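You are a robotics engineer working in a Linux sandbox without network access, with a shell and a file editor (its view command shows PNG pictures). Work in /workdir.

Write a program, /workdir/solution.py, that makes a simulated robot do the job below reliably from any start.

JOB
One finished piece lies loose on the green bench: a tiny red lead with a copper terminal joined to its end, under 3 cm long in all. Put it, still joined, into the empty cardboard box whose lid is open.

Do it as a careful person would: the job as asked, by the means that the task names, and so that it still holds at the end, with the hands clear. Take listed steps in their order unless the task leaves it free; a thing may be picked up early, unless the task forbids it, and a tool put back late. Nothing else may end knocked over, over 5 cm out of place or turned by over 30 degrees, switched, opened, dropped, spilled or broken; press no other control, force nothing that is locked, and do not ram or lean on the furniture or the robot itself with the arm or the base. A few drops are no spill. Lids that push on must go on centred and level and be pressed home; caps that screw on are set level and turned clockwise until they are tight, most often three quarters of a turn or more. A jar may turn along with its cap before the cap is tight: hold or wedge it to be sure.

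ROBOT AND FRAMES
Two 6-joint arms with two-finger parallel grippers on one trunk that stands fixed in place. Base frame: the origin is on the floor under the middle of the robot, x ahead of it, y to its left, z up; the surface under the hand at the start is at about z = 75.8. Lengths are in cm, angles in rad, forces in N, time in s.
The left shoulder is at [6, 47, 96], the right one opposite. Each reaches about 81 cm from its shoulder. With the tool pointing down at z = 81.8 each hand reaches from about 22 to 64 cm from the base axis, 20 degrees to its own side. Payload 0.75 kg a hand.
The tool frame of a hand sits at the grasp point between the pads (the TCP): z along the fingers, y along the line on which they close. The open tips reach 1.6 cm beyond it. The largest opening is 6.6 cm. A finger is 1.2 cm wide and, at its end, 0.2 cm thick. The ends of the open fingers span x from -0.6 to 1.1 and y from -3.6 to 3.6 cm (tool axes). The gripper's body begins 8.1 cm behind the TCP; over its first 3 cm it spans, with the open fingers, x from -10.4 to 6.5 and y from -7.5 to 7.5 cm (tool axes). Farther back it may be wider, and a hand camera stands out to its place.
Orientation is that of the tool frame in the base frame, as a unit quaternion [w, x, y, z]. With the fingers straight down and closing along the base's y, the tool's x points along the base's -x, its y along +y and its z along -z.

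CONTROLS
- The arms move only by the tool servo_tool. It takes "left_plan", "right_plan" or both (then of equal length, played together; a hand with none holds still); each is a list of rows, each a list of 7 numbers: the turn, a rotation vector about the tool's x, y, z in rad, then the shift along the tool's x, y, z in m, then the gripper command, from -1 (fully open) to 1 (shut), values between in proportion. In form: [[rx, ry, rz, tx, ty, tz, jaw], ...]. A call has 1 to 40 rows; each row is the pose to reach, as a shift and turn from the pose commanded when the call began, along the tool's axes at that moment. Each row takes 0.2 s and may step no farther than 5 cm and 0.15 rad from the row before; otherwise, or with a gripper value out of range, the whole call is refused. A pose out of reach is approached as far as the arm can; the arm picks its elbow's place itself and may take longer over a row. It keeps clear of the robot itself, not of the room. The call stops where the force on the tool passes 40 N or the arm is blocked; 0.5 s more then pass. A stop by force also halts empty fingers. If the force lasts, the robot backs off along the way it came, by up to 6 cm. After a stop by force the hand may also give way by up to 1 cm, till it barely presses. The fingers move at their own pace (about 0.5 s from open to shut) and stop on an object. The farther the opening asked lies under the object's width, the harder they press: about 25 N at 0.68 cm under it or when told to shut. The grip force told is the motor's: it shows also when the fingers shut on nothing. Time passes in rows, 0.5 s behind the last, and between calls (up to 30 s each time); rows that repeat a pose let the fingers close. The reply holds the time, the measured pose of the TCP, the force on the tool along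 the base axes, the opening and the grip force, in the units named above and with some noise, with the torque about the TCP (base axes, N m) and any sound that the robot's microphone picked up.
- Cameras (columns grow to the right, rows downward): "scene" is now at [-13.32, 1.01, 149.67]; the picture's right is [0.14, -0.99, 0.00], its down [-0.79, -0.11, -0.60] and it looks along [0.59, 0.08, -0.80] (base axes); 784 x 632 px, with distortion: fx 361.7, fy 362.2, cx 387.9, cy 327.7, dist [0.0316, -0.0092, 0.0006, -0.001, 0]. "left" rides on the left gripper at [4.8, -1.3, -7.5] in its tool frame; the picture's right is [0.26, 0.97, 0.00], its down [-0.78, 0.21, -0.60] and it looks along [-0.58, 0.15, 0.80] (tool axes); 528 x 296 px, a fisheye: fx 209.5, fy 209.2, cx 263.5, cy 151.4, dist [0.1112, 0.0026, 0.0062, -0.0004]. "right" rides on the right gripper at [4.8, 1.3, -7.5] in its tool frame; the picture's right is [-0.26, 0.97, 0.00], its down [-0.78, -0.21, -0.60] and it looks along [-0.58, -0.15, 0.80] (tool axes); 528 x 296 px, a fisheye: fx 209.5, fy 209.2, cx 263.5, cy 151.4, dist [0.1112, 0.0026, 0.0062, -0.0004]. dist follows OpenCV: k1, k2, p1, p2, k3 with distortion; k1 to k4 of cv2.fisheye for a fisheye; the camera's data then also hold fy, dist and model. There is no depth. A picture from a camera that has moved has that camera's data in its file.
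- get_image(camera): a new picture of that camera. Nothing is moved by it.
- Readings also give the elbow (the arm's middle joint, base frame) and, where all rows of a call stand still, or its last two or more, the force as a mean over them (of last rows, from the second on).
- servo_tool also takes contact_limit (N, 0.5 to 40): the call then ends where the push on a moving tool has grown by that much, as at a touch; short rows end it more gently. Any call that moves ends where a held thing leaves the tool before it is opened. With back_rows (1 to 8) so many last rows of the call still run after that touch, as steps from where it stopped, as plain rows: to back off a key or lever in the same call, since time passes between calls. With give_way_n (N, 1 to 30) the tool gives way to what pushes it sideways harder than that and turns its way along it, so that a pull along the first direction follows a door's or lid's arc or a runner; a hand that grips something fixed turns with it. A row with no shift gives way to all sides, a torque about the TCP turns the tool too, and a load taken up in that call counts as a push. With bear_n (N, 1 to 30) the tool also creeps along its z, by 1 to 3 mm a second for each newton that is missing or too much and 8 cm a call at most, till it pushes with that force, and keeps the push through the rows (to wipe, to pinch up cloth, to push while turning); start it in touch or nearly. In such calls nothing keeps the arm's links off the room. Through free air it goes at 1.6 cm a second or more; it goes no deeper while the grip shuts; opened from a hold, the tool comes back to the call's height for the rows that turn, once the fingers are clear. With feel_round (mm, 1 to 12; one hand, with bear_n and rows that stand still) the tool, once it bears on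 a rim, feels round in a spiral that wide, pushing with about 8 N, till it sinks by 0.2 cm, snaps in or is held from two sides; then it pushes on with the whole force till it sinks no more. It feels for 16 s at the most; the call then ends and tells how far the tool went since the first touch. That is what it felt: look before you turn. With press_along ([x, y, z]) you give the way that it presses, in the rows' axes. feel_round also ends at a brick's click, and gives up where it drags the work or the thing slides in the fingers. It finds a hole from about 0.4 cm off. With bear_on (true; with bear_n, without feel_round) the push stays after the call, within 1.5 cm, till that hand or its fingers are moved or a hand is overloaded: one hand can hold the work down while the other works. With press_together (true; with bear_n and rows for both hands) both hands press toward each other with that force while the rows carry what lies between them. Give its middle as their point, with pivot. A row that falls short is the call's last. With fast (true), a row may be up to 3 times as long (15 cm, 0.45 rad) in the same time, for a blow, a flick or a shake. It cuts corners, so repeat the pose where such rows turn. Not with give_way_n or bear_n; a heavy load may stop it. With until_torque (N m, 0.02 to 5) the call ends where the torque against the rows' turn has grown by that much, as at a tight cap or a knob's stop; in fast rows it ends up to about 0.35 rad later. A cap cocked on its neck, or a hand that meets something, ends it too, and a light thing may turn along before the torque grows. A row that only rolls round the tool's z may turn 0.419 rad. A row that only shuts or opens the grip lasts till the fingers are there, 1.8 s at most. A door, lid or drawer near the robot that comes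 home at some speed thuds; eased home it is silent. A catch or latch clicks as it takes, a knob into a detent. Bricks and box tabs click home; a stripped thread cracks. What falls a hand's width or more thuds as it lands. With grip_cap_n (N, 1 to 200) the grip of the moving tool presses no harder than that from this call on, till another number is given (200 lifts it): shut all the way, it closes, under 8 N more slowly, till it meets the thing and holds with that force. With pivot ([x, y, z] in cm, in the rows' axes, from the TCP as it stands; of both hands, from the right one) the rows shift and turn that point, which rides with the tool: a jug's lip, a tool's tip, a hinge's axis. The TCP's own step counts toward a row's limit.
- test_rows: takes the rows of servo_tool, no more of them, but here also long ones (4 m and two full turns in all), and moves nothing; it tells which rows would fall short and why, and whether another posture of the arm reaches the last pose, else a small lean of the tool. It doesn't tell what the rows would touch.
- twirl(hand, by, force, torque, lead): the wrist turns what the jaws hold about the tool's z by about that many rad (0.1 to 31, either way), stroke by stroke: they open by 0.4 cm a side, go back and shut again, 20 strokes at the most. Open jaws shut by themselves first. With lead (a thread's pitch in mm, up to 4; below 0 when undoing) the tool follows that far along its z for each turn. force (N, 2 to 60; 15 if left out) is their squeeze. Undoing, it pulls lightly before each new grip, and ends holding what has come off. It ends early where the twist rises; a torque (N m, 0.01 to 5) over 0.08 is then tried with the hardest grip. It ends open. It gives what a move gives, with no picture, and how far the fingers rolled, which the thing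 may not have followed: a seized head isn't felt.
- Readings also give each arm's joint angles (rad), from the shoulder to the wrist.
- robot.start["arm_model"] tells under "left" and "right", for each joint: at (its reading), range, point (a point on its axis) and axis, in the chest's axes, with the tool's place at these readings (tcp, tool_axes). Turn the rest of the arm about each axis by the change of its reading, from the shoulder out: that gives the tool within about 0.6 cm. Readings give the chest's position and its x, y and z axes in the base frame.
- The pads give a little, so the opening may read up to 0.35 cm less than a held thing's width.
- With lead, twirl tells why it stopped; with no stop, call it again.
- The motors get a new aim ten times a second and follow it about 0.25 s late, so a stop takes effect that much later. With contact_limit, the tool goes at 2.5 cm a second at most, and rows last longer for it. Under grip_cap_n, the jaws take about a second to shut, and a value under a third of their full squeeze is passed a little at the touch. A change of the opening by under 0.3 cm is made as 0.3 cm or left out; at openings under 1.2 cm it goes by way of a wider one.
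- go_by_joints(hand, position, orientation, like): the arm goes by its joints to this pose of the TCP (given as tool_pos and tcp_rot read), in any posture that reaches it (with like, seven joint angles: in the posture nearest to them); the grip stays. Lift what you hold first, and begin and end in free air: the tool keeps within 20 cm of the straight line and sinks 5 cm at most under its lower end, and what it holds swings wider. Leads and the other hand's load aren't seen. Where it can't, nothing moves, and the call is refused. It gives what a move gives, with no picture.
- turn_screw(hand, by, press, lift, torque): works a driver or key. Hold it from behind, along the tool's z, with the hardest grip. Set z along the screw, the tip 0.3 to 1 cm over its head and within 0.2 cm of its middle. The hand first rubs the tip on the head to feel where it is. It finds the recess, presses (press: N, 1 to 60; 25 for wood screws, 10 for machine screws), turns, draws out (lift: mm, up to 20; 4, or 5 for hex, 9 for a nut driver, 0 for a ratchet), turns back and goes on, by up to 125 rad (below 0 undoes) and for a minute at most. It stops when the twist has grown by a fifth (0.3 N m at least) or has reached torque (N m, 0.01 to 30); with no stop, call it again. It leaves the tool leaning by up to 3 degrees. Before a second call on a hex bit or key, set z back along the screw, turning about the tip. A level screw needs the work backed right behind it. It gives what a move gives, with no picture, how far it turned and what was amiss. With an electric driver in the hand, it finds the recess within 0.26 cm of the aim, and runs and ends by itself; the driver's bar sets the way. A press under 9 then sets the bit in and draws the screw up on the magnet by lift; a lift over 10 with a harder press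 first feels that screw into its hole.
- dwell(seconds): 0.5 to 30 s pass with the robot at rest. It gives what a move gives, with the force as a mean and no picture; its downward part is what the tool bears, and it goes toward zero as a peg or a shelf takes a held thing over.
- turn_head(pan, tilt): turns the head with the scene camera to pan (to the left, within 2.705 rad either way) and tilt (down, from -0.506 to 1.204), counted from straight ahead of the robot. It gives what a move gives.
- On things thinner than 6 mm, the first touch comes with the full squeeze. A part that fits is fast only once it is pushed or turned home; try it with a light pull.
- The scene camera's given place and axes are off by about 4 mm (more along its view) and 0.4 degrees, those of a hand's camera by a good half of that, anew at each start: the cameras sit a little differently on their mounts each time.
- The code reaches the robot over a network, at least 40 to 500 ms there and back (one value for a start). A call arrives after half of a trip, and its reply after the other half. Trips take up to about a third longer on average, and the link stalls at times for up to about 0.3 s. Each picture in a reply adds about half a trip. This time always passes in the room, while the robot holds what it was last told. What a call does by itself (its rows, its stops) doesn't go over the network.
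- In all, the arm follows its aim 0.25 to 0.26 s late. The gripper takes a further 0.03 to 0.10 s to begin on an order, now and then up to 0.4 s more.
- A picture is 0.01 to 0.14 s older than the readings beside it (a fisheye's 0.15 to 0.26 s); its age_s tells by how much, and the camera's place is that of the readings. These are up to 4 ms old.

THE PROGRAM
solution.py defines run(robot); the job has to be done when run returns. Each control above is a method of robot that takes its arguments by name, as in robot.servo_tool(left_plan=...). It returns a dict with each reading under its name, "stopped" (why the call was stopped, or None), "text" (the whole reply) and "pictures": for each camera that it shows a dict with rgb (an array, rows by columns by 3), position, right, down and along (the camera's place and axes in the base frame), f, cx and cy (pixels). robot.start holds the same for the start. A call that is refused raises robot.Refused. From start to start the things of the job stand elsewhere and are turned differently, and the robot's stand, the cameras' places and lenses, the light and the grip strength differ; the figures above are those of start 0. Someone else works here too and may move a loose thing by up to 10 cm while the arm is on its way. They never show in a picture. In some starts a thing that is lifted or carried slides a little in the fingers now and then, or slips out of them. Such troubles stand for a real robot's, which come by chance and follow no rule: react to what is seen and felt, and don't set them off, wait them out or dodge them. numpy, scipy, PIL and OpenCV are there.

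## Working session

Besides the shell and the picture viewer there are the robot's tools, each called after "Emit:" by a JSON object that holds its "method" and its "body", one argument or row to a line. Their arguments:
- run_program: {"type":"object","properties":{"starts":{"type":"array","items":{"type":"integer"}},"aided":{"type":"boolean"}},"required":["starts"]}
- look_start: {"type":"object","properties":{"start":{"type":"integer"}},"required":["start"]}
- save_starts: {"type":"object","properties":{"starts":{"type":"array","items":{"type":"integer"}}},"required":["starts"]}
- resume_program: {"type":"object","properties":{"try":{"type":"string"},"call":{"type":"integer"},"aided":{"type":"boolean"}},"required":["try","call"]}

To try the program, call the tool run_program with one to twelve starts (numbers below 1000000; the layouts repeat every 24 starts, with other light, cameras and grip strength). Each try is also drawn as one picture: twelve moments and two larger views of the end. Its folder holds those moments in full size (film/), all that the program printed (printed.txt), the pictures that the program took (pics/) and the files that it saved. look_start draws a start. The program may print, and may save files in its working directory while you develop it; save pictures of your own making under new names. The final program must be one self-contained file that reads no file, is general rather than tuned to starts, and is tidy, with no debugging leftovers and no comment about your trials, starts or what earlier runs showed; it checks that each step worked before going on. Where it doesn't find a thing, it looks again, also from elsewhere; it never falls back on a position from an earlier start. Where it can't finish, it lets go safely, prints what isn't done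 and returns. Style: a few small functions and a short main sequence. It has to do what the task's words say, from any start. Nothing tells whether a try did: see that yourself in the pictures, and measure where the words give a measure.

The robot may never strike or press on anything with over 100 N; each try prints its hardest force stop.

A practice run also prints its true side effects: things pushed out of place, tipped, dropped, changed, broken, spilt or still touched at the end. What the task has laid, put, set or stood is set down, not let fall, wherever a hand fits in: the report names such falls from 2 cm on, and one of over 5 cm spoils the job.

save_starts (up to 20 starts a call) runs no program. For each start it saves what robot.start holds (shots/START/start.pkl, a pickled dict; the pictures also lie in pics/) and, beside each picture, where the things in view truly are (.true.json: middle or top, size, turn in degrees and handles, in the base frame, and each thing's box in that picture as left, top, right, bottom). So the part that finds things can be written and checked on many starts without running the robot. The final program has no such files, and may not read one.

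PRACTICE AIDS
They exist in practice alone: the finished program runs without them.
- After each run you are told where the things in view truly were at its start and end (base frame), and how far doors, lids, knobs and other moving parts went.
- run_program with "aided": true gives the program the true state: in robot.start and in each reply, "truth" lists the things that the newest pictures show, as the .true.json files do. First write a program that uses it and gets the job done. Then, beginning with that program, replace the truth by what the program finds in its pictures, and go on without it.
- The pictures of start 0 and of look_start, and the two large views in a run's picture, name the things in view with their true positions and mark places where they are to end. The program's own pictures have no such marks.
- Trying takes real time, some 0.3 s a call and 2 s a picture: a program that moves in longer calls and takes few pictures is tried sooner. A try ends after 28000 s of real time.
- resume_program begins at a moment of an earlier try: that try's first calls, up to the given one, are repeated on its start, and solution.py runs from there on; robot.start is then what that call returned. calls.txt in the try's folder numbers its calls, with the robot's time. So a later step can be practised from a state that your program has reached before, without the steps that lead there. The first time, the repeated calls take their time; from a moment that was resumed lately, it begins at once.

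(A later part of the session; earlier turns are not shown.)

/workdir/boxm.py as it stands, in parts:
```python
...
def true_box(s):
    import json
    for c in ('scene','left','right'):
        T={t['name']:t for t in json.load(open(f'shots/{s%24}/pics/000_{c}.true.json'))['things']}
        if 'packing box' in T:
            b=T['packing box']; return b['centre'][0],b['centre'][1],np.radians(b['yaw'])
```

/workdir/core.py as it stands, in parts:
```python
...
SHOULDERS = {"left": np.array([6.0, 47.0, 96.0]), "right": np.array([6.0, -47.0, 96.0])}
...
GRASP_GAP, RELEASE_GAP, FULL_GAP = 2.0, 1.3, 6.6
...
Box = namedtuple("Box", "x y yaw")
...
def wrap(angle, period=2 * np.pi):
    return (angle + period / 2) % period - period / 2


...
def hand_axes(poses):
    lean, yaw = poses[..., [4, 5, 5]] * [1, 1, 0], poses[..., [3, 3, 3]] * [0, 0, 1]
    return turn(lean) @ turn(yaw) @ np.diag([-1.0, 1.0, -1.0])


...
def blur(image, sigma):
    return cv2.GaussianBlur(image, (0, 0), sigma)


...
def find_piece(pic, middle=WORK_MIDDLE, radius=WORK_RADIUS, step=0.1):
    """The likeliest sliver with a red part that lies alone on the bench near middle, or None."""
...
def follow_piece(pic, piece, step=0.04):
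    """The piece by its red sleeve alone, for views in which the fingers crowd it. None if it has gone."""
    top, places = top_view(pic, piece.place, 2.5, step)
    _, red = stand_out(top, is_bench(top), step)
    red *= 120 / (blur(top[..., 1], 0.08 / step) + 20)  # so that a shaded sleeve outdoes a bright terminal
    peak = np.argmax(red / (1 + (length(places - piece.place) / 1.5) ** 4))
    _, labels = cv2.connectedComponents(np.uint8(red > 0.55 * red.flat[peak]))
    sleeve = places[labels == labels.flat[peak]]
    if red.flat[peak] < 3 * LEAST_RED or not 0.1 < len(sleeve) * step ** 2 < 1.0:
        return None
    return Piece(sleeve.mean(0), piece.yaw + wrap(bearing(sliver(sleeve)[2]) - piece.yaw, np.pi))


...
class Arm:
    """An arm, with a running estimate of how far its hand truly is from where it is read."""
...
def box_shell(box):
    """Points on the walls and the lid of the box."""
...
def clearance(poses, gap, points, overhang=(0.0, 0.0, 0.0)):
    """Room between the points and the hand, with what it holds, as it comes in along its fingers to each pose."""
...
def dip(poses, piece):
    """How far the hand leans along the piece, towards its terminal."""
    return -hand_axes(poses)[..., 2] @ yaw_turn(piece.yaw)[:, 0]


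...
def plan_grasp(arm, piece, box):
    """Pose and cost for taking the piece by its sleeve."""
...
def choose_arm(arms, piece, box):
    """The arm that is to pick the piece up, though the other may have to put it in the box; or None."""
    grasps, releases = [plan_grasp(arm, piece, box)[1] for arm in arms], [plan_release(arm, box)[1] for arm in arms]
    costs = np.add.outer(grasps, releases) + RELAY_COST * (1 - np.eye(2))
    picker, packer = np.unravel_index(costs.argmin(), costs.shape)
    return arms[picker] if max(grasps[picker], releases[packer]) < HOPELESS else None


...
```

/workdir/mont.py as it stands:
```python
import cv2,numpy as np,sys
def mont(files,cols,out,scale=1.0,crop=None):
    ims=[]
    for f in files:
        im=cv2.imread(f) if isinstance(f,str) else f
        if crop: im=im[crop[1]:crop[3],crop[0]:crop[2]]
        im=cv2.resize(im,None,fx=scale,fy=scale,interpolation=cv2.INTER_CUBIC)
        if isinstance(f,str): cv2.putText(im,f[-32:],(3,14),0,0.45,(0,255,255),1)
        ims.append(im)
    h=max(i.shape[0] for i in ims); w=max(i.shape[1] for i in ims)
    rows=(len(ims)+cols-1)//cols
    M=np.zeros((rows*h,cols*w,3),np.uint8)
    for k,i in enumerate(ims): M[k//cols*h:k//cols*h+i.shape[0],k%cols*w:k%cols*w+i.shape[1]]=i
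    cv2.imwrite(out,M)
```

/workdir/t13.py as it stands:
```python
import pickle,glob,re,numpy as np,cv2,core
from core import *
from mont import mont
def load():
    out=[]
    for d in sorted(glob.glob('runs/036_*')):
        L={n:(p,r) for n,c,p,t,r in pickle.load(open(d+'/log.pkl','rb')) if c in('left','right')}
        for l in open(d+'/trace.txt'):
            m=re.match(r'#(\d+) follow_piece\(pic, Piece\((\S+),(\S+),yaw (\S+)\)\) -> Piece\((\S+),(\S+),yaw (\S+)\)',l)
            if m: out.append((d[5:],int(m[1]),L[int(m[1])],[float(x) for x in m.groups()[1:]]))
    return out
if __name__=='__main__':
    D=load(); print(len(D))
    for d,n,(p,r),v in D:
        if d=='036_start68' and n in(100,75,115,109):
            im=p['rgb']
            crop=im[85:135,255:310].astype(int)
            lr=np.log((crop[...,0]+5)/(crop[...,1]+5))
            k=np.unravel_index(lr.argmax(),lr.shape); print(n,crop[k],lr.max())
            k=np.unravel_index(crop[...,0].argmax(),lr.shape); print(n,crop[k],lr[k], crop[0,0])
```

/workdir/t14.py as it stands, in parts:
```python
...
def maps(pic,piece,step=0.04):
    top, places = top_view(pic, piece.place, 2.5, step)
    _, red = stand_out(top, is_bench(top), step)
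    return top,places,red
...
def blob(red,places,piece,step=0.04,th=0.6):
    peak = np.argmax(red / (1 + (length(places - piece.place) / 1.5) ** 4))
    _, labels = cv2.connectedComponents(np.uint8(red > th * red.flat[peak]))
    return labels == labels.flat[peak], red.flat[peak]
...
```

Emit:
{"method": "run_program", "body": {
  "starts": [501,502,503,504,505,506,508,509,510,511],
  "aided": true
}}

```text
start 501: the program ran to its end; ended at 955 s after 665 calls; force stops 0; side effects: none; picture: runs/042_start501/film.png
truly, at the start (base frame, cm): joined copper terminal middle [27.0, -15.0, 76.3], turned 0.0 degrees; packing box middle [31.9, 1.1, 79.2], turned 80.0 degrees; packing box lid middle [17.8, 3.5, 86.4], turned to 150.0 degrees (shut 0.0, open 150.0); parts scale tare button middle [48.4, -4.5, 77.9], slid to -0.0 (shut 0.0, open 0.2); joined red lead middle [28.1, -14.9, 76.2], turned 0.0 degrees; earphone jack middle [46.6, 20.0, 76.3], turned -90.0 degrees; parts scale middle [57.0, 1.0, 76.9], turned -90.0 degrees; earphone cord middle [36.1, 26.2, 76.1]; power bank middle [25.5, 27.0, 77.1], turned -98.0 degrees; used blue glove middle [36.7, 37.0, 81.3]; teal scrap pail middle [36.4, 37.4, 81.3], turned -90.0 degrees; parts scoop middle [56.0, -25.0, 77.6], turned 0.0 degrees; earphone middle [29.3, 36.2, 76.7], turned -85.0 degrees
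truly, at the end (base frame, cm): joined copper terminal middle [27.0, -14.2, 76.2], turned 71.0 degrees; packing box middle [31.9, 1.1, 79.2], turned 80.0 degrees; joined red lead middle [28.1, -14.5, 76.2], turned 71.0 degrees; packing box lid middle [17.8, 3.5, 86.4], turned to 150.0 degrees (shut 0.0, open 150.0); parts scale tare button middle [48.4, -4.5, 77.9], slid to -0.0 (shut 0.0, open 0.2); tea bottle cap middle [43.3, 50.7, 93.3], turned -162.0 degrees; used blue glove middle [36.7, 37.0, 81.3]; parts scoop middle [56.0, -25.0, 77.6], turned 0.0 degrees; teal scrap pail middle [36.4, 37.4, 81.3], turned -90.0 degrees; earphone middle [29.3, 36.2, 76.7], turned -85.0 degrees; tea bottle middle [43.3, 50.7, 85.0], turned -162.0 degrees; parts scale middle [57.0, 1.0, 76.9], turned -90.0 degrees; power bank middle [25.5, 27.0, 77.1], turned -98.0 degrees; phone middle [30.6, 49.8, 76.4], turned -102.0 degrees; earphone cord middle [36.1, 26.2, 76.1]; nipper handle middle [27.9, 68.3, 76.5], turned to -0.0 degrees (shut 0.0, open 13.0)
truly, parts that move: packing box lid turns from 0 (shut) to 150 (open) degrees: 150 at the start, 150 to 150 on the way, 150 at the end; parts scale tare button slides from 0 (shut) to 2 (open) mm: -0 at the start, -0 to -0 on the way, -0 at the end; nipper handle turns from 0 (shut) to 13 (open) degrees: -0 at the start, -0 to -0 on the way, -0 at the end
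12 cycles

start 502: the program ran to its end; ended at 804 s after 578 calls; force stops 1, the hardest at 40 N; side effects: none; picture: runs/042_start502/film.png
truly, at the start (base frame, cm): packing box middle [35.5, 3.6, 79.2], turned 4.0 degrees; packing box lid middle [34.4, 17.8, 86.4], turned to 150.0 degrees (shut 0.0, open 150.0); power bank middle [35.5, 32.0, 77.1], turned -98.0 degrees; parts scale tare button middle [58.4, 0.5, 77.9], slid to -0.0 (shut 0.0, open 0.2); earphone cord middle [46.1, 31.2, 76.1]; used blue glove middle [46.7, 42.0, 81.3]; earphone middle [39.3, 41.2, 76.7], turned -85.0 degrees; teal scrap pail middle [46.4, 42.4, 81.3], turned -90.0 degrees; parts scale middle [67.0, 6.0, 76.9], turned -90.0 degrees; parts scoop middle [66.0, -20.0, 77.6], turned 0.0 degrees
truly, at the end (base frame, cm): joined copper terminal middle [36.9, -8.8, 76.2], turned 89.0 degrees; packing box middle [35.5, 3.6, 79.2], turned 4.0 degrees; joined red lead middle [38.0, -8.7, 76.2], turned 89.0 degrees; parts scale tare button middle [58.4, 0.5, 77.9], slid to -0.0 (shut 0.0, open 0.2); packing box lid middle [34.4, 17.8, 86.4], turned to 150.0 degrees (shut 0.0, open 150.0); parts scoop middle [66.0, -20.0, 77.6], turned 0.0 degrees; parts scale middle [67.0, 6.0, 76.9], turned -90.0 degrees; power bank middle [35.5, 32.0, 77.1], turned -98.0 degrees; earphone middle [39.3, 41.2, 76.7], turned -85.0 degrees; teal scrap pail middle [46.4, 42.4, 81.3], turned -90.0 degrees; phone middle [40.6, 54.8, 76.4], turned -102.0 degrees; earphone jack middle [56.6, 25.0, 76.3], turned -90.0 degrees; earphone cord middle [46.1, 31.2, 76.1]; tea bottle middle [53.3, 55.7, 85.0], turned -162.0 degrees
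truly, parts that move: packing box lid turns from 0 (shut) to 150 (open) degrees: 150 at the start, 150 to 150 on the way, 150 at the end; parts scale tare button slides from 0 (shut) to 2 (open) mm: -0 at the start, -0 to -0 on the way, -0 at the end
12 cycles

start 503: the program ran to its end; ended at 450 s after 241 calls; force stops 0; side effects: lead was pushed out of place; lead came off; lead is still touched; picture: runs/042_start503/film.png
truly, at the start (base frame, cm): joined copper terminal middle [32.0, -5.0, 76.3], turned 0.0 degrees; packing box middle [40.2, 10.3, 79.2], turned -161.0 degrees; packing box lid middle [44.8, -3.2, 86.4], turned to 150.0 degrees (shut 0.0, open 150.0); joined red lead middle [33.1, -4.9, 76.2], turned 0.0 degrees; power bank middle [30.5, 37.0, 77.1], turned -98.0 degrees; earphone cord middle [41.1, 36.2, 76.1]; earphone jack middle [51.6, 30.0, 76.3], turned -90.0 degrees; parts scale tare button middle [53.4, 5.5, 77.9], slid to -0.0 (shut 0.0, open 0.2); used blue glove middle [41.7, 47.0, 81.3]; teal scrap pail middle [41.4, 47.4, 81.3], turned -90.0 degrees; earphone middle [34.3, 46.2, 76.7], turned -85.0 degrees; parts scale middle [62.0, 11.0, 76.9], turned -90.0 degrees; parts scoop middle [61.0, -15.0, 77.6], turned 0.0 degrees; tea bottle cap middle [48.3, 60.7, 93.3], turned -162.0 degrees
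truly, at the end (base frame, cm): packing box middle [40.2, 10.3, 79.2], turned -161.0 degrees; joined red lead middle [29.4, -4.9, 94.7], turned -8.0 degrees; packing box lid middle [44.8, -3.2, 86.4], turned to 150.0 degrees (shut 0.0, open 150.0); parts scoop middle [61.0, -15.0, 77.6], turned 0.0 degrees; parts scale middle [62.0, 11.0, 76.9], turned -90.0 degrees
truly, parts that move: packing box lid turns from 0 (shut) to 150 (open) degrees: 150 at the start, 150 to 150 on the way, 150 at the end; parts scale tare button slides from 0 (shut) to 2 (open) mm: -0 at the start, -0 to -0 on the way, -0 at the end
5 cycles

start 504: the program ran to its end; ended at 1025 s after 639 calls; force stops 0; side effects: none; picture: runs/042_start504/film.png
truly, at the start (base frame, cm): joined copper terminal middle [37.0, -5.0, 76.3], turned 0.0 degrees; packing box middle [42.7, 19.5, 79.2], turned -12.0 degrees; packing box lid middle [45.6, 33.5, 86.4], turned to 150.0 degrees (shut 0.0, open 150.0); joined red lead middle [38.1, -4.9, 76.2], turned 0.0 degrees; used blue glove middle [46.7, 47.0, 81.3]; power bank middle [35.5, 37.0, 77.1], turned -98.0 degrees; earphone cord middle [46.1, 36.2, 76.1]; teal scrap pail middle [46.4, 47.4, 81.3], turned -90.0 degrees; earphone jack middle [56.6, 30.0, 76.3], turned -90.0 degrees; earphone middle [39.3, 46.2, 76.7], turned -85.0 degrees; tea bottle cap middle [53.3, 60.7, 93.3], turned -162.0 degrees; parts scale tare button middle [58.4, 5.5, 77.9], slid to -0.0 (shut 0.0, open 0.2); tea bottle middle [53.3, 60.7, 85.0], turned -162.0 degrees; parts scoop middle [66.0, -15.0, 77.6], turned 0.0 degrees; parts scale middle [67.0, 11.0, 76.9], turned -90.0 degrees; phone middle [40.6, 59.8, 76.4], turned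 -102.0 degrees
truly, at the end (base frame, cm): joined copper terminal middle [36.7, -4.3, 76.2], turned 67.0 degrees; packing box middle [42.7, 19.5, 79.2], turned -12.0 degrees; joined red lead middle [37.7, -4.6, 76.2], turned 67.0 degrees; parts scale tare button middle [58.4, 5.5, 77.9], slid to -0.0 (shut 0.0, open 0.2); parts scale middle [67.0, 11.0, 76.9], turned -90.0 degrees; packing box lid middle [45.6, 33.5, 86.4], turned to 150.0 degrees (shut 0.0, open 150.0); earphone jack middle [56.6, 30.0, 76.3], turned -90.0 degrees; power bank middle [35.5, 37.0, 77.1], turned -98.0 degrees; earphone cord middle [46.1, 36.2, 76.1]
truly, parts that move: packing box lid turns from 0 (shut) to 150 (open) degrees: 150 at the start, 150 to 150 on the way, 150 at the end; parts scale tare button slides from 0 (shut) to 2 (open) mm: -0 at the start, -0 to -0 on the way, -0 at the end
12 cycles

start 505: the program ran to its end; ended at 796 s after 549 calls; force stops 0; side effects: terminal on the floor; lead was pushed out of place; lead came off; lead is still touched; picture: runs/042_start505/film.png
truly, at the start (base frame, cm): joined copper terminal middle [32.0, -10.0, 76.3], turned 0.0 degrees; packing box middle [37.4, 8.5, 79.2], turned -6.0 degrees; packing box lid middle [39.0, 22.7, 86.4], turned to 150.0 degrees (shut 0.0, open 150.0); joined red lead middle [33.1, -9.9, 76.2], turned 0.0 degrees; power bank middle [30.5, 32.0, 77.1], turned -98.0 degrees; earphone cord middle [41.1, 31.2, 76.1]; earphone jack middle [51.6, 25.0, 76.3], turned -90.0 degrees; parts scale tare button middle [53.4, 0.5, 77.9], slid to -0.0 (shut 0.0, open 0.2); parts scoop middle [61.0, -20.0, 77.6], turned 0.0 degrees; used blue glove middle [41.7, 42.0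, 81.3]; teal scrap pail middle [41.4, 42.4, 81.3], turned -90.0 degrees; earphone middle [34.3, 41.2, 76.7], turned -85.0 degrees; parts scale middle [62.0, 6.0, 76.9], turned -90.0 degrees
truly, at the end (base frame, cm): joined copper terminal middle [41.1, -33.6, 0.1], turned -54.0 degrees; packing box middle [37.4, 8.5, 79.2], turned -6.0 degrees; joined red lead middle [31.4, -9.2, 95.4], turned 45.0 degrees; parts scale tare button middle [53.4, 0.5, 77.9], slid to -0.0 (shut 0.0, open 0.2); used blue glove middle [41.7, 42.0, 81.3]; packing box lid middle [39.0, 22.7, 86.4], turned to 150.0 degrees (shut 0.0, open 150.0); teal scrap pail middle [41.4, 42.4, 81.3], turned -90.0 degrees; power bank middle [30.5, 32.0, 77.1], turned -98.0 degrees; earphone middle [34.3, 41.2, 76.7], turned -85.0 degrees; phone middle [35.6, 54.8, 76.4], turned -102.0 degrees; tea bottle middle [48.3, 55.7, 85.0], turned -162.0 degrees; earphone cord middle [41.1, 31.2, 76.1]; parts scale middle [62.0, 6.0, 76.9], turned -90.0 degrees
truly, parts that move: packing box lid turns from 0 (shut) to 150 (open) degrees: 150 at the start, 150 to 150 on the way, 150 at the end; parts scale tare button slides from 0 (shut) to 2 (open) mm: -0 at the start, -0 to -0 on the way, -0 at the end
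11 cycles

start 506: the program ran to its end; ended at 950 s after 663 calls; force stops 1, the hardest at 40 N; side effects: none; picture: runs/042_start506/film.png
truly, at the start (base frame, cm): joined copper terminal middle [27.0, -10.0, 76.3], turned 0.0 degrees; packing box middle [35.0, 4.9, 79.2], turned -89.0 degrees; packing box lid middle [49.3, 5.1, 86.4], turned to 150.0 degrees (shut 0.0, open 150.0); joined red lead middle [28.1, -9.9, 76.2], turned 0.0 degrees; parts scale tare button middle [48.4, 0.5, 77.9], slid to -0.0 (shut 0.0, open 0.2); parts scoop middle [56.0, -20.0, 77.6], turned 0.0 degrees; earphone jack middle [46.6, 25.0, 76.3], turned -90.0 degrees; earphone cord middle [36.1, 31.2, 76.1]; power bank middle [25.5, 32.0, 77.1], turned -98.0 degrees; parts scale middle [57.0, 6.0, 76.9], turned -90.0 degrees; used blue glove middle [36.7, 42.0, 81.3]; teal scrap pail middle [36.4, 42.4, 81.3], turned -90.0 degrees; earphone middle [29.3, 41.2, 76.7], turned -85.0 degrees
truly, at the end (base frame, cm): joined copper terminal middle [26.5, -9.2, 76.2], turned 62.0 degrees; packing box middle [35.0, 4.9, 79.2], turned -89.0 degrees; joined red lead middle [27.5, -9.6, 76.2], turned 62.0 degrees; parts scale tare button middle [48.4, 0.5, 77.9], slid to -0.0 (shut 0.0, open 0.2); packing box lid middle [49.3, 5.1, 86.4], turned to 150.0 degrees (shut 0.0, open 150.0); tea bottle cap middle [43.3, 55.7, 93.3], turned -162.0 degrees; used blue glove middle [36.7, 42.0, 81.3]; teal scrap pail middle [36.4, 42.4, 81.3], turned -90.0 degrees; parts scoop middle [56.0, -20.0, 77.6], turned 0.0 degrees; earphone middle [29.3, 41.2, 76.7], turned -85.0 degrees; power bank middle [25.5, 32.0, 77.1], turned -98.0 degrees; parts scale middle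 [57.0, 6.0, 76.9], turned -90.0 degrees; tea bottle middle [43.3, 55.7, 85.0], turned -162.0 degrees; phone middle [30.6, 54.8, 76.4], turned -102.0 degrees; earphone cord middle [36.1, 31.2, 76.1]; earphone jack middle [46.6, 25.0, 76.3], turned -90.0 degrees
truly, parts that move: packing box lid turns from 0 (shut) to 150 (open) degrees: 150 at the start, 150 to 150 on the way, 150 at the end; parts scale tare button slides from 0 (shut) to 2 (open) mm: -0 at the start, -0 to -0 on the way, -0 at the end; nipper handle turns from 0 (shut) to 13 (open) degrees: -0 at the start, -0 to -0 on the way, -0 at the end
12 cycles

start 508: the program ran to its end; ended at 1046 s after 634 calls; force stops 0; side effects: none; picture: runs/042_start508/film.png
truly, at the start (base frame, cm): packing box middle [29.9, 2.8, 79.2], turned 19.0 degrees; packing box lid middle [25.2, 16.3, 86.4], turned to 150.0 degrees (shut 0.0, open 150.0); power bank middle [30.5, 27.0, 77.1], turned -98.0 degrees; earphone cord middle [41.1, 26.2, 76.1]; earphone jack middle [51.6, 20.0, 76.3], turned -90.0 degrees; parts scale tare button middle [53.4, -4.5, 77.9], slid to -0.0 (shut 0.0, open 0.2); used blue glove middle [41.7, 37.0, 81.3]; teal scrap pail middle [41.4, 37.4, 81.3], turned -90.0 degrees; earphone middle [34.3, 36.2, 76.7], turned -85.0 degrees
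truly, at the end (base frame, cm): joined copper terminal middle [32.5, -13.5, 76.3], turned -47.0 degrees; packing box middle [29.9, 2.8, 79.2], turned 19.0 degrees; joined red lead middle [33.3, -14.3, 76.2], turned -47.0 degrees; parts scale tare button middle [53.4, -4.5, 77.9], slid to -0.0 (shut 0.0, open 0.2); parts scoop middle [61.0, -25.0, 77.6], turned 0.0 degrees; used blue glove middle [41.7, 37.0, 81.3]; teal scrap pail middle [41.4, 37.4, 81.3], turned -90.0 degrees; packing box lid middle [25.2, 16.3, 86.4], turned to 150.0 degrees (shut 0.0, open 150.0); parts scale middle [62.0, 1.0, 76.9], turned -90.0 degrees; earphone middle [34.3, 36.2, 76.7], turned -85.0 degrees; power bank middle [30.5, 27.0, 77.1], turned -98.0 degrees; phone middle [35.6, 49.8, 76.4], turned -102.0 degrees; tea bottle middle [48.3, 50.7, 85.0], turned -162.0 degrees; earphone cord middle [41.1, 26.2, 76.1]; nipper handle middle [32.9, 68.3, 76.5], turned to -0.0 degrees (shut 0.0, open 13.0); blue wire nippers middle [33.4, 72.0, 76.5], turned -90.0 degrees
truly, parts that move: packing box lid turns from 0 (shut) to 150 (open) degrees: 150 at the start, 150 to 150 on the way, 150 at the end; parts scale tare button slides from 0 (shut) to 2 (open) mm: -0 at the start, -0 to -0 on the way, -0 at the end; nipper handle turns from 0 (shut) to 13 (open) degrees: -0 at the start, -0 to -0 on the way, -0 at the end
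12 cycles

start 509: the program ran to its end; ended at 796 s after 583 calls; force stops 0; side effects: none; picture: runs/042_start509/film.png
truly, at the start (base frame, cm): packing box middle [38.2, 1.3, 79.2], turned 62.0 degrees; packing box lid middle [25.6, 7.9, 86.4], turned to 150.0 degrees (shut 0.0, open 150.0); parts scale tare button middle [58.4, 0.5, 77.9], slid to -0.0 (shut 0.0, open 0.2); power bank middle [35.5, 32.0, 77.1], turned -98.0 degrees; parts scoop middle [66.0, -20.0, 77.6], turned 0.0 degrees; earphone cord middle [46.1, 31.2, 76.1]
truly, at the end (base frame, cm): joined copper terminal middle [33.9, -2.4, 76.3], turned -55.0 degrees; packing box middle [38.3, 1.5, 79.2], turned 63.0 degrees; joined red lead middle [34.6, -3.3, 76.2], turned -55.0 degrees; packing box lid middle [25.6, 8.0, 86.4], turned to 150.0 degrees (shut 0.0, open 150.0); parts scale tare button middle [58.4, 0.5, 77.9], slid to -0.0 (shut 0.0, open 0.2); parts scoop middle [66.0, -20.0, 77.6], turned 0.0 degrees; parts scale middle [67.0, 6.0, 76.9], turned -90.0 degrees; power bank middle [35.5, 32.0, 77.1], turned -98.0 degrees; earphone middle [39.3, 41.2, 76.7], turned -85.0 degrees; teal scrap pail middle [46.4, 42.4, 81.3], turned -90.0 degrees; tea bottle cap middle [53.3, 55.7, 93.3], turned -162.0 degrees; phone middle [40.6, 54.8, 76.4], turned -102.0 degrees; earphone cord middle [46.1, 31.2, 76.1]; tea bottle middle [53.3, 55.7, 85.0], turned -162.0 degrees
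truly, parts that move: packing box lid turns from 0 (shut) to 150 (open) degrees: 150 at the start, 150 to 150 on the way, 150 at the end; parts scale tare button slides from 0 (shut) to 2 (open) mm: -0 at the start, -0 to -0 on the way, -0 at the end
12 cycles

start 510: the program ran to its end; ended at 829 s after 577 calls; force stops 0; side effects: lead was pushed out of place; lead came off; lead is still touched; picture: runs/042_start510/film.png
truly, at the start (base frame, cm): packing box middle [53.0, 1.9, 79.2], turned -35.0 degrees; packing box lid middle [61.1, 13.6, 86.4], turned to 150.0 degrees (shut 0.0, open 150.0)
truly, at the end (base frame, cm): packing box middle [53.0, 1.9, 79.2], turned -35.0 degrees; joined red lead middle [42.6, -8.0, 94.7], turned 57.0 degrees; packing box lid middle [61.1, 13.6, 86.4], turned to 150.0 degrees (shut 0.0, open 150.0); parts scale middle [76.4, -18.4, 76.9], turned -135.0 degrees; earphone jack middle [82.4, 2.4, 76.3], turned -135.0 degrees
truly, parts that move: packing box lid turns from 0 (shut) to 150 (open) degrees: 150 at the start, 150 to 150 on the way, 150 at the end; parts scale tare button slides from 0 (shut) to 2 (open) mm: -0 at the start, -0 to -0 on the way, -0 at the end
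12 cycles

start 511: the program ran to its end; ended at 437 s after 312 calls; force stops 0; side effects: none; picture: runs/042_start511/film.png
truly, at the start (base frame, cm): packing box middle [32.8, 13.1, 79.2], turned -40.0 degrees; packing box lid middle [41.9, 24.1, 86.4], turned to 150.0 degrees (shut 0.0, open 150.0); parts scale tare button middle [53.4, 0.5, 77.9], slid to -0.0 (shut 0.0, open 0.2); power bank middle [30.5, 32.0, 77.1], turned -98.0 degrees; earphone cord middle [41.1, 31.2, 76.1]; parts scoop middle [61.0, -20.0, 77.6], turned 0.0 degrees; used blue glove middle [41.7, 42.0, 81.3]; earphone jack middle [51.6, 25.0, 76.3], turned -90.0 degrees; teal scrap pail middle [41.4, 42.4, 81.3], turned -90.0 degrees; earphone middle [34.3, 41.2, 76.7], turned -85.0 degrees; parts scale middle [62.0, 6.0, 76.9], turned -90.0 degrees
truly, at the end (base frame, cm): joined copper terminal middle [32.2, -9.3, 76.3], turned -27.0 degrees; packing box middle [32.8, 13.1, 79.2], turned -40.0 degrees; joined red lead middle [33.2, -9.8, 76.2], turned -27.0 degrees; parts scoop middle [61.0, -20.0, 77.6], turned 0.0 degrees; parts scale middle [62.0, 6.0, 76.9], turned -90.0 degrees; packing box lid middle [41.9, 24.1, 86.4], turned to 150.0 degrees (shut 0.0, open 150.0); earphone jack middle [51.6, 25.0, 76.3], turned -90.0 degrees; earphone cord middle [41.1, 31.2, 76.1]
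truly, parts that move: packing box lid turns from 0 (shut) to 150 (open) degrees: 150 at the start, 150 to 150 on the way, 150 at the end; parts scale tare button slides from 0 (shut) to 2 (open) mm: -0 at the start, -0 to -0 on the way, -0 at the end
5 cycles
```

```bash
cd /workdir && cat > t18.py <<'E'
import glob,re,sys,numpy as np
R=[]
for d in sorted(glob.glob(f'runs/{sys.argv[1]}_*')):
    for l in open(d+'/lines.txt'):
        m=re.match(r'(\d+) (\w) at (\S+) (\S+) sk (\S+) dip (\S+) side (\S+) n (\d+) (\S+)/(\S+) legs (\d+) \|(.*)',l)
        if not m: print(d[5:],l.strip()); continue
        R.append([float(m[i]) for i in (3,4,5,6,7,8,9,11)]+['pop' in m[12]])
        if m[12].strip()!='-|-|-|-|-' or float(m[9])<0.2 or float(m[9])>0.34: print(d[5:],l.strip())
R=np.array(R)
for lo,hi in ((-1,-0.55),(-0.55,-0.45),(-0.45,-0.35),(-0.35,-0.25),(-0.25,-0.15),(-0.15,-0.05),(-0.05,0.3)):
    s=(R[:,0]>=lo)&(R[:,0]<hi); print(lo,hi,s.sum(),'pops',int(R[s,8].sum()),'gap',R[s,6].mean().round(3) if s.any() else '')
print('touches',np.percentile(R[:,5],[50,90,100]))
E
python t18.py 042
```

```text
042_start501 close_in failed after 4 touches
042_start501 9 r at -0.51 0.17 sk 11 dip 5 side -1 n 4 0.06/13 legs 0 |-|-|-|-|-
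042_start502 0 r at -0.19 -0.19 sk -3 dip 6 side 2 n 2 0.36/8 legs 8 |-|-|-|-|-
042_start502 2 r at -0.08 -0.12 sk 5 dip 5 side 2 n 2 0.26/8 legs 8 |-|STOP  the force on the tool passed |-|-|-
042_start503 4 l at -0.25 0.03 sk 1 dip 11 side 0 n 2 0.24/15 legs 0 |-|pop|-|-|-
042_start505 0 r at -0.29 0.13 sk 1 dip 5 side -0 n 4 0.36/9 legs 8 |-|-|-|-|-
042_start505 1 r at -0.23 0.01 sk -2 dip 5 side 0 n 6 0.36/8 legs 8 |-|-|-|-|-
042_start505 3 r at -0.36 -0.18 sk 1 dip 5 side 1 n 2 0.36/8 legs 8 |-|-|-|-|-
042_start505 6 r at -0.40 -0.16 sk 3 dip 5 side 0 n 2 0.36/9 legs 8 |-|-|-|-|-
042_start505 7 r at -0.43 0.02 sk 2 dip 5 side -0 n 6 0.36/8 legs 8 |-|-|-|-|-
042_start505 8 r at 0.02 0.21 sk -3 dip 5 side -0 n 2 0.32/8 legs 8 |-|pop,snap|-|-|-
042_start505 9 r at -0.39 0.04 sk 2 dip 5 side -0 n 4 0.36/8 legs 8 |-|-|-|-|-
042_start505 10 r at -0.04 0.02 sk 1 dip 5 side -0 n 4 0.29/7 legs 2 |-|-|-|pop, thud, thud|-
042_start506 0 r at -0.18 -0.11 sk 3 dip 5 side 0 n 4 0.29/8 legs 8 |-|STOP  the force on the tool passed |-|-|-
042_start508 0 r at -0.27 -0.14 sk -5 dip 6 side 0 n 2 0.36/8 legs 8 |-|-|-|-|-
042_start508 1 r at -0.26 0.22 sk -1 dip 5 side 0 n 6 0.36/8 legs 8 |-|-|-|-|-
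042_start508 7 r at -0.29 0.20 sk 6 dip 5 side -0 n 4 0.36/8 legs 8 |-|-|-|-|-
042_start509 11 r at -0.57 -0.27 sk 14 dip 13 side 3 n 2 0.00/15 legs 0 |-|-|-|-|-
042_start510 1 r at -0.26 0.02 sk 11 dip 5 side 1 n 4 0.36/9 legs 8 |-|-|-|-|-
042_start510 11 r at -0.51 0.11 sk 11 dip 5 side 1 n 2 0.29/9 legs 0 |-|-|pop|-|-
042_start511 0 r at -0.19 -0.29 sk 0 dip 5 side 0 n 2 0.36/8 legs 8 |-|-|-|-|-
042_start511 1 r at -0.30 0.17 sk -0 dip 5 side -0 n 4 0.36/9 legs 8 |-|-|-|-|-
042_start511 close_in failed after 0 touches
042_start511 close_in failed after 0 touches
042_start511 close_in failed after 0 touches
042_start511 close_in failed after 0 touches
042_start511 close_in failed after 0 touches
-1 -0.55 5 pops 0 gap 0.246
-0.55 -0.45 10 pops 1 gap 0.268
-0.45 -0.35 17 pops 0 gap 0.31
-0.35 -0.25 25 pops 0 gap 0.307
-0.25 -0.15 18 pops 1 gap 0.294
-0.15 -0.05 18 pops 0 gap 0.283
-0.05 0.3 12 pops 2 gap 0.288
touches [4. 6. 9.]
```

```bash
cd /workdir && cat runs/042_start511/lines.txt; ls runs/042_start511/pics/*.png | tail -32 | xargs -n1 basename | tr '\n' ' '; tail -22 runs/042_start511/calls.txt | tr '\n' ';'; python - <<'E'
import glob,pickle,cv2,numpy as np
from mont import mont
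f=sorted(glob.glob('runs/042_start511/pics/*_right.png'),key=lambda s:int(s.split('/')[-1].split('_')[0]))
ims=[cv2.resize(cv2.imread(x)[40:210,180:350],None,fx=2.2,fy=2.2,interpolation=cv2.INTER_CUBIC) for x in f[-4:]]
L=pickle.load(open('runs/042_start503/log.pkl','rb'))
for p,pose,gap in L[-1][1][:3]+L[-2][1][1:2]:
    im=cv2.resize(p['rgb'][70:160,220:310,::-1],None,fx=4.15,fy=4.15,interpolation=cv2.INTER_CUBIC); ims.append(np.uint8(255*(im/255.)**0.7))
    print(pose.round(2),gap)
mont(ims,4,'v/a.png')
E
```

```text
0 r at -0.19 -0.29 sk 0 dip 5 side 0 n 2 0.36/8 legs 8 |-|-|-|-|-
1 r at -0.30 0.17 sk -0 dip 5 side -0 n 4 0.36/9 legs 8 |-|-|-|-|-
2 r at -0.16 0.12 sk 1 dip 5 side -0 n 2 0.29/8 legs 8 |-|-|-|-|-
3 r at -0.41 0.09 sk 4 dip 5 side -0 n 6 0.32/10 legs 8 |-|-|-|-|-
close_in failed after 0 touches
close_in failed after 0 touches
4 l at -0.33 -0.24 sk -2 dip 15 side -3 n 4 0.25/8 legs 8 |-|-|-|-|-
close_in failed after 0 touches
close_in failed after 0 touches
close_in failed after 0 touches
260_scene.png 262_left.png 264_left.png 266_left.png 267_left.png 269_left.png 271_left.png 272_left.png 274_left.png 276_left.png 281_left.png 286_left.png 287_left.png 290_left.png 292_left.png 297_left.png 303_left.png 313_left.png 321_left.png 323_left.png 328_scene.png 330_left.png 332_left.png 334_left.png 335_left.png 337_left.png 342_scene.png 344_left.png 346_left.png 348_left.png 349_left.png 351_left.png 291 411.7 s servo_tool;292 411.7 s get_image;293 413.2 s servo_tool;294 413.2 s get_image;295 413.4 s get_image;296 414.8 s servo_tool;297 414.9 s get_image;298 415.7 s servo_tool;299 418.7 s servo_tool;300 421.9 s servo_tool;301 423.0 s turn_head;302 423.0 s get_image;303 428.9 s servo_tool;304 429.0 s get_image;305 430.6 s servo_tool;306 430.7 s get_image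;307 432.1 s servo_tool;308 432.2 s get_image;309 432.4 s get_image;310 433.8 s servo_tool;311 433.9 s get_image;312 436.6 s turn_head;[ 3.284e+01 -4.610e+00  7.611e+01 -3.010e+00  2.000e-02 -2.000e-01] 2.12
[ 3.289e+01 -4.530e+00  7.611e+01 -3.010e+00  2.000e-02 -1.900e-01] 0.72
[ 2.927e+01 -4.710e+00  9.433e+01 -3.010e+00 -7.000e-02 -2.400e-01] 0.24
[ 3.317e+01 -4.630e+00  7.611e+01 -3.030e+00  3.000e-02 -2.200e-01] 0.84
```

View /workdir/v/a.png

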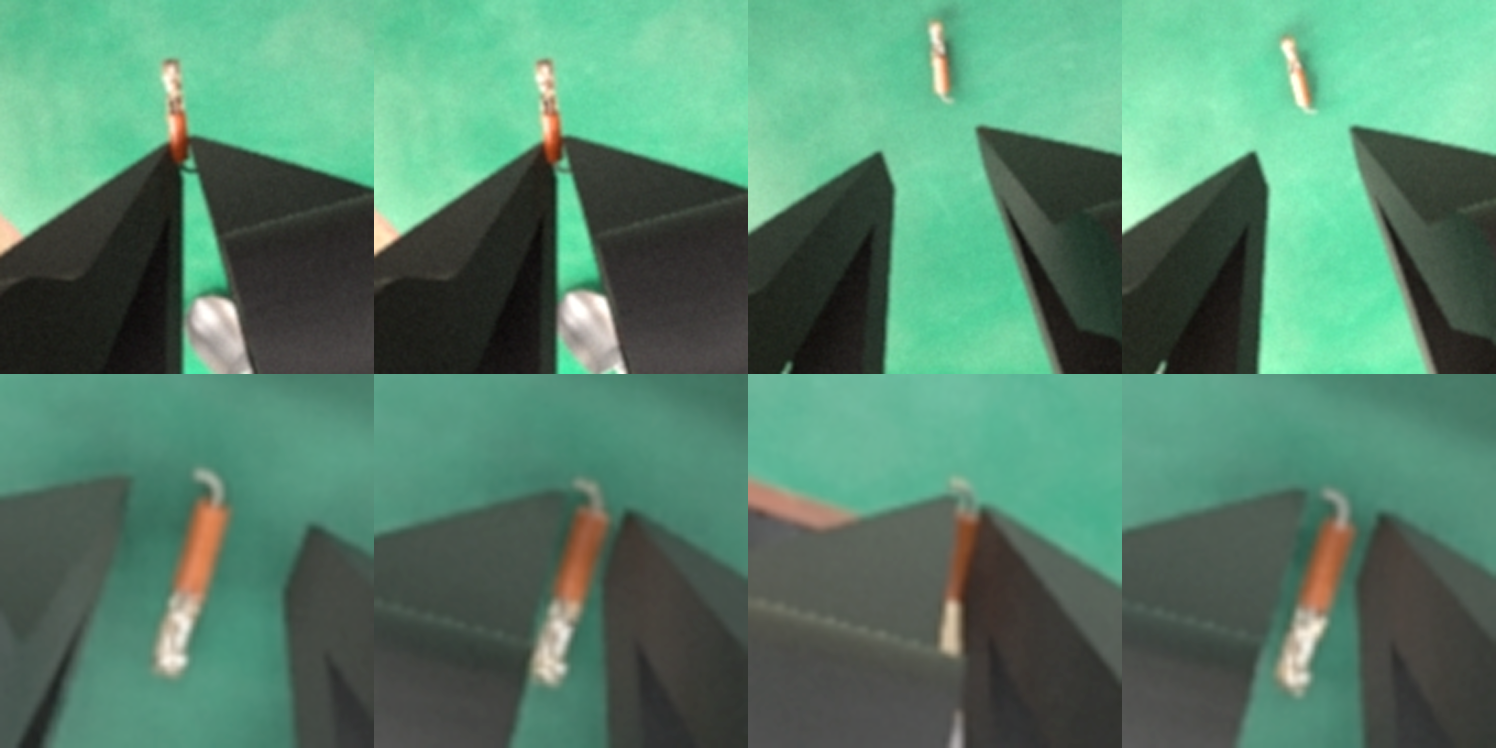

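```bash
cd /workdir && cat > t19.py <<'E'
import json,glob,cv2,numpy as np,pickle
from core import *
from t14 import maps,blob
from mont import mont
def loadpic(f):
    j=json.load(open(f[:-4]+'.json')); return j
print({k:(v if not isinstance(v,list) else np.round(v,2).tolist()) for k,v in loadpic('runs/042_start511/pics/351_left.png').items()})
for run in ('034','035','042'):
    n=f=0
    for d in sorted(glob.glob(f'runs/{run}_*')):
        L=pickle.load(open(d+'/log.pkl','rb')); k=sum(abs(wrap(P[0][1][3]))>2.0 for l,P in L); n+=len(L); f+=k
        if k: print(d,k,len(L),[l[:60] for l,P in L if 'pop' in l])
    print(run,f,n)
E
python t19.py
```

```text
{'position': [26.04, -6.92, 87.64], 'right': [0.23, 0.97, -0.09], 'down': [0.62, -0.07, 0.78], 'along': [0.75, -0.24, -0.62], 'f': 209.5, 'cx': 263.5, 'cy': 151.4, 'fy': 209.2, 'dist': [0.11, 0.0, 0.01, -0.0], 'model': 'fisheye', 'age_s': 0.244}
034 0 48
035 0 98
runs/042_start503 5 5 ['4 l at -0.25 0.03 sk 1 dip 11 side 0 n 2 0.24/15 legs 0 |-|p']
042 5 105
```

```bash
cd /workdir && cat > t19.py <<'E'
import json,glob,cv2,numpy as np,pickle
from core import *
from t14 import maps,blob
from mont import mont
def loadpic(f):
    j=json.load(open(f[:-4]+'.json')); j={k:(np.array(v) if isinstance(v,list) else v) for k,v in j.items()}; j['rgb']=cv2.imread(f)[...,::-1].copy(); return j
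if __name__=='__main__':
  ims=[]
  fs=sorted(glob.glob('runs/042_start511/pics/*_[lr]*.png'),key=lambda s:int(s.split('/')[-1].split('_')[0]))
  for f in [x for x in fs if int(x.split('/')[-1].split('_')[0]) in (323,334,335,337,348,349,351)]:
    p=loadpic(f); pc=find_piece(p,(33.2,-9.8),7,0.04)
    if pc is None: print(f,'no find'); continue
    top,places,red=maps(p,pc); new=red*120/(blur(top[...,1],2)+20)
    m,pk=blob(new,places,pc,th=0.55); m0,pk0=blob(red,places,pc)
    g=follow_piece(p,pc)
    print(f[-12:],p['position'][2].round(1),'peak %.2f area %.2f | old %.2f %.2f'%(pk,m.sum()*.0016,pk0,m0.sum()*.0016),np.degrees(pc.yaw).round(),g and (np.degrees(g.yaw).round(),(g.place-pc.place).round(2)))
    im=cv2.resize(np.uint8(top[...,::-1]),None,fx=3,fy=3,interpolation=cv2.INTER_CUBIC)
    for mm,col in ((m0,(255,0,0)),(m,(0,0,0))):
        cs,_=cv2.findContours(cv2.resize(np.uint8(mm),None,fx=3,fy=3,interpolation=0),0,1); cv2.drawContours(im,cs,-1,col,1)
    ims.append(im[120:-120,120:-120].copy())
  mont(ims,4,'v/a.png')
E
python t19.py; cat t_plan2.py | head -30; ls shots | wc -l
```

```text
323_left.png 88.1 peak 0.13 area 0.37 | old 0.19 0.38 155.0 None
334_left.png 91.0 peak 0.12 area 0.50 | old 0.17 0.50 156.0 None
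335_left.png 91.0 peak 0.12 area 0.49 | old 0.18 0.51 155.0 None
337_left.png 87.7 peak 0.12 area 0.39 | old 0.19 0.39 156.0 None
348_left.png 90.9 peak 0.13 area 0.41 | old 0.18 0.43 155.0 None
349_left.png 90.9 peak 0.13 area 0.38 | old 0.17 0.42 156.0 None
351_left.png 87.6 peak 0.13 area 0.35 | old 0.20 0.36 155.0 None
from core import *
import core,boxm,pickle,geo,sys
from multiprocessing import Pool
np.set_printoptions(suppress=True,precision=1)
class R:
    def __init__(s,k): s.start=pickle.load(open(f'shots/{k}/start.pkl','rb'))
def one(s):
    b=Box(*boxm.true_box(s)); piece=find_piece(geo.load(f'shots/{s}/pics/000_scene.png')); out=[]
    arms=[Arm(R(s),side) for side in SHOULDERS]
    ch=choose_arms(arms,piece,b)
    for arm in dict.fromkeys(ch):
        g,cg=plan_grasp(arm,piece,b); r0,c0=plan_release(arm,b); ax=hand_axes(g); d=yaw_turn(piece.yaw)[:,0]
        lean=lambda p:np.degrees(np.hypot(*p[4:]))
        line=f'{s:2d} {arm.side:5s} grasp {cg:4.1f} skew {np.degrees(wrap(g[3]-piece.yaw)):4.0f} dip {-np.degrees(ax[:,2]@d):3.0f} side {np.degrees(ax[2,1]):3.0f} room {clearance(g[None],GRASP_GAP,box_shell(b))[0]:4.1f} | rel0 {c0:4.1f}'
        arm.holds=lambda:True
        for flip in (1,-1):
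            arm.overhang=2.05*d@ax*[flip,0,1]
            r,cr=plan_release(arm,b)
            line+=f' | {cr:4.1f} at {to_box(b,r[:3])} end {to_box(b,r[:3]+hand_axes(r)@arm.overhang)} lean {lean(r):3.0f} room {clearance(r[None],RELEASE_GAP,box_shell(b),arm.overhang)[0]:4.1f}'
        out.append(line)
    return '\n'.join(out)
if __name__=='__main__':
    print('\n'.join(Pool(2).map(one,range(24))))
40
```

View /workdir/v/a.png

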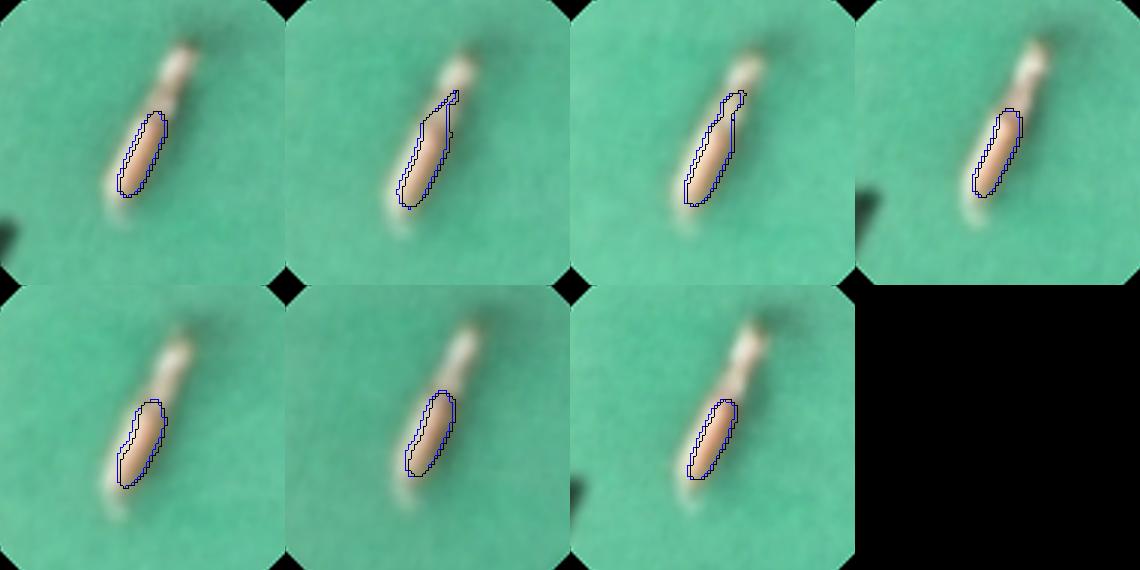

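```bash
cd /workdir && sed -i 's/if red.flat\[peak\] < 3 \* LEAST_RED or/if red.flat[peak] < LEAST_RED or/' core.py && cat > t20.py <<'E'
from core import *
import core,boxm,pickle,geo,sys
from multiprocessing import Pool
class R:
    def __init__(s,k): s.start=pickle.load(open(f'shots/{k}/start.pkl','rb'))
def one(s):
    b=Box(*boxm.true_box(s)); piece=find_piece(geo.load(f'shots/{s}/pics/000_scene.png'))
    if piece is None: return f'{s} hidden'
    arms=[Arm(R(s),side) for side in SHOULDERS]
    arm=choose_arm(arms,piece,b)
    g,cg=plan_grasp(arm,piece,b); ax=hand_axes(g)
    return f'{s:2d} {arm.side[0]} c{cg:4.1f} sk{np.degrees(wrap(g[3]-piece.yaw)):4.0f} dip{np.degrees(dip(g,piece)):3.0f} side{np.degrees(ax[2,1]):3.0f} room{clearance(g[None],GRASP_GAP,box_shell(b))[0]:4.1f}'
if __name__=='__main__':
    r=Pool(2).map(one,range(24))
    for i in range(0,24,3): print(' | '.join(r[i:i+3]))
E
python t20.py; grep -h "grip " runs/0[23]*/printed.txt | awk '{for(i=1;i<=NF;i++) if($i=="skew") {s=$(i+1); if(s<0)s=-s; if(s<90) f++; n++}} END{print f,n}'
```

```text
 0 l c 0.8 sk 178 dip  8 side -3 room 8.6 |  1 r c 0.3 sk 180 dip  5 side  0 room 4.9 |  2 r c 0.3 sk 179 dip  5 side  0 room 3.7
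 3 l c 1.1 sk-174 dip 10 side -3 room 2.4 |  4 r c 0.2 sk-180 dip  5 side  0 room 3.2 |  5 r c 1.2 sk 177 dip  7 side  4 room 1.9
 6 r c 0.7 sk-173 dip  5 side  2 room 2.3 |  7 r c 0.2 sk-180 dip  5 side  0 room 7.2 |  8 r c 0.6 sk  -0 dip  5 side -0 room 3.1
 9 l c 4.8 sk-167 dip 24 side  1 room 1.1 | 10 r c 0.3 sk-179 dip  5 side -0 room 3.9 | 11 r c 0.2 sk-180 dip  5 side  0 room16.4
12 r c 1.3 sk-170 dip  5 side  3 room 2.0 | 13 r c 0.3 sk-179 dip  5 side  1 room 2.7 | 14 l c 1.0 sk 178 dip  9 side -3 room 3.6
15 r c 0.3 sk 180 dip  6 side  0 room 2.8 | 16 l c 2.1 sk 178 dip 10 side  5 room 1.6 | 17 r c 0.2 sk 180 dip  5 side  0 room 4.1
18 r c 0.2 sk 180 dip  5 side  0 room 4.7 | 19 l c 0.9 sk 177 dip  8 side -3 room 5.0 | 20 l c 5.8 sk-165 dip 23 side  1 room 0.7
21 r c 0.2 sk-180 dip  5 side -0 room 5.4 | 22 r c 0.4 sk-177 dip  5 side  1 room 2.6 | 23 l c 1.2 sk   2 dip 12 side  0 room 2.6
6 75
```

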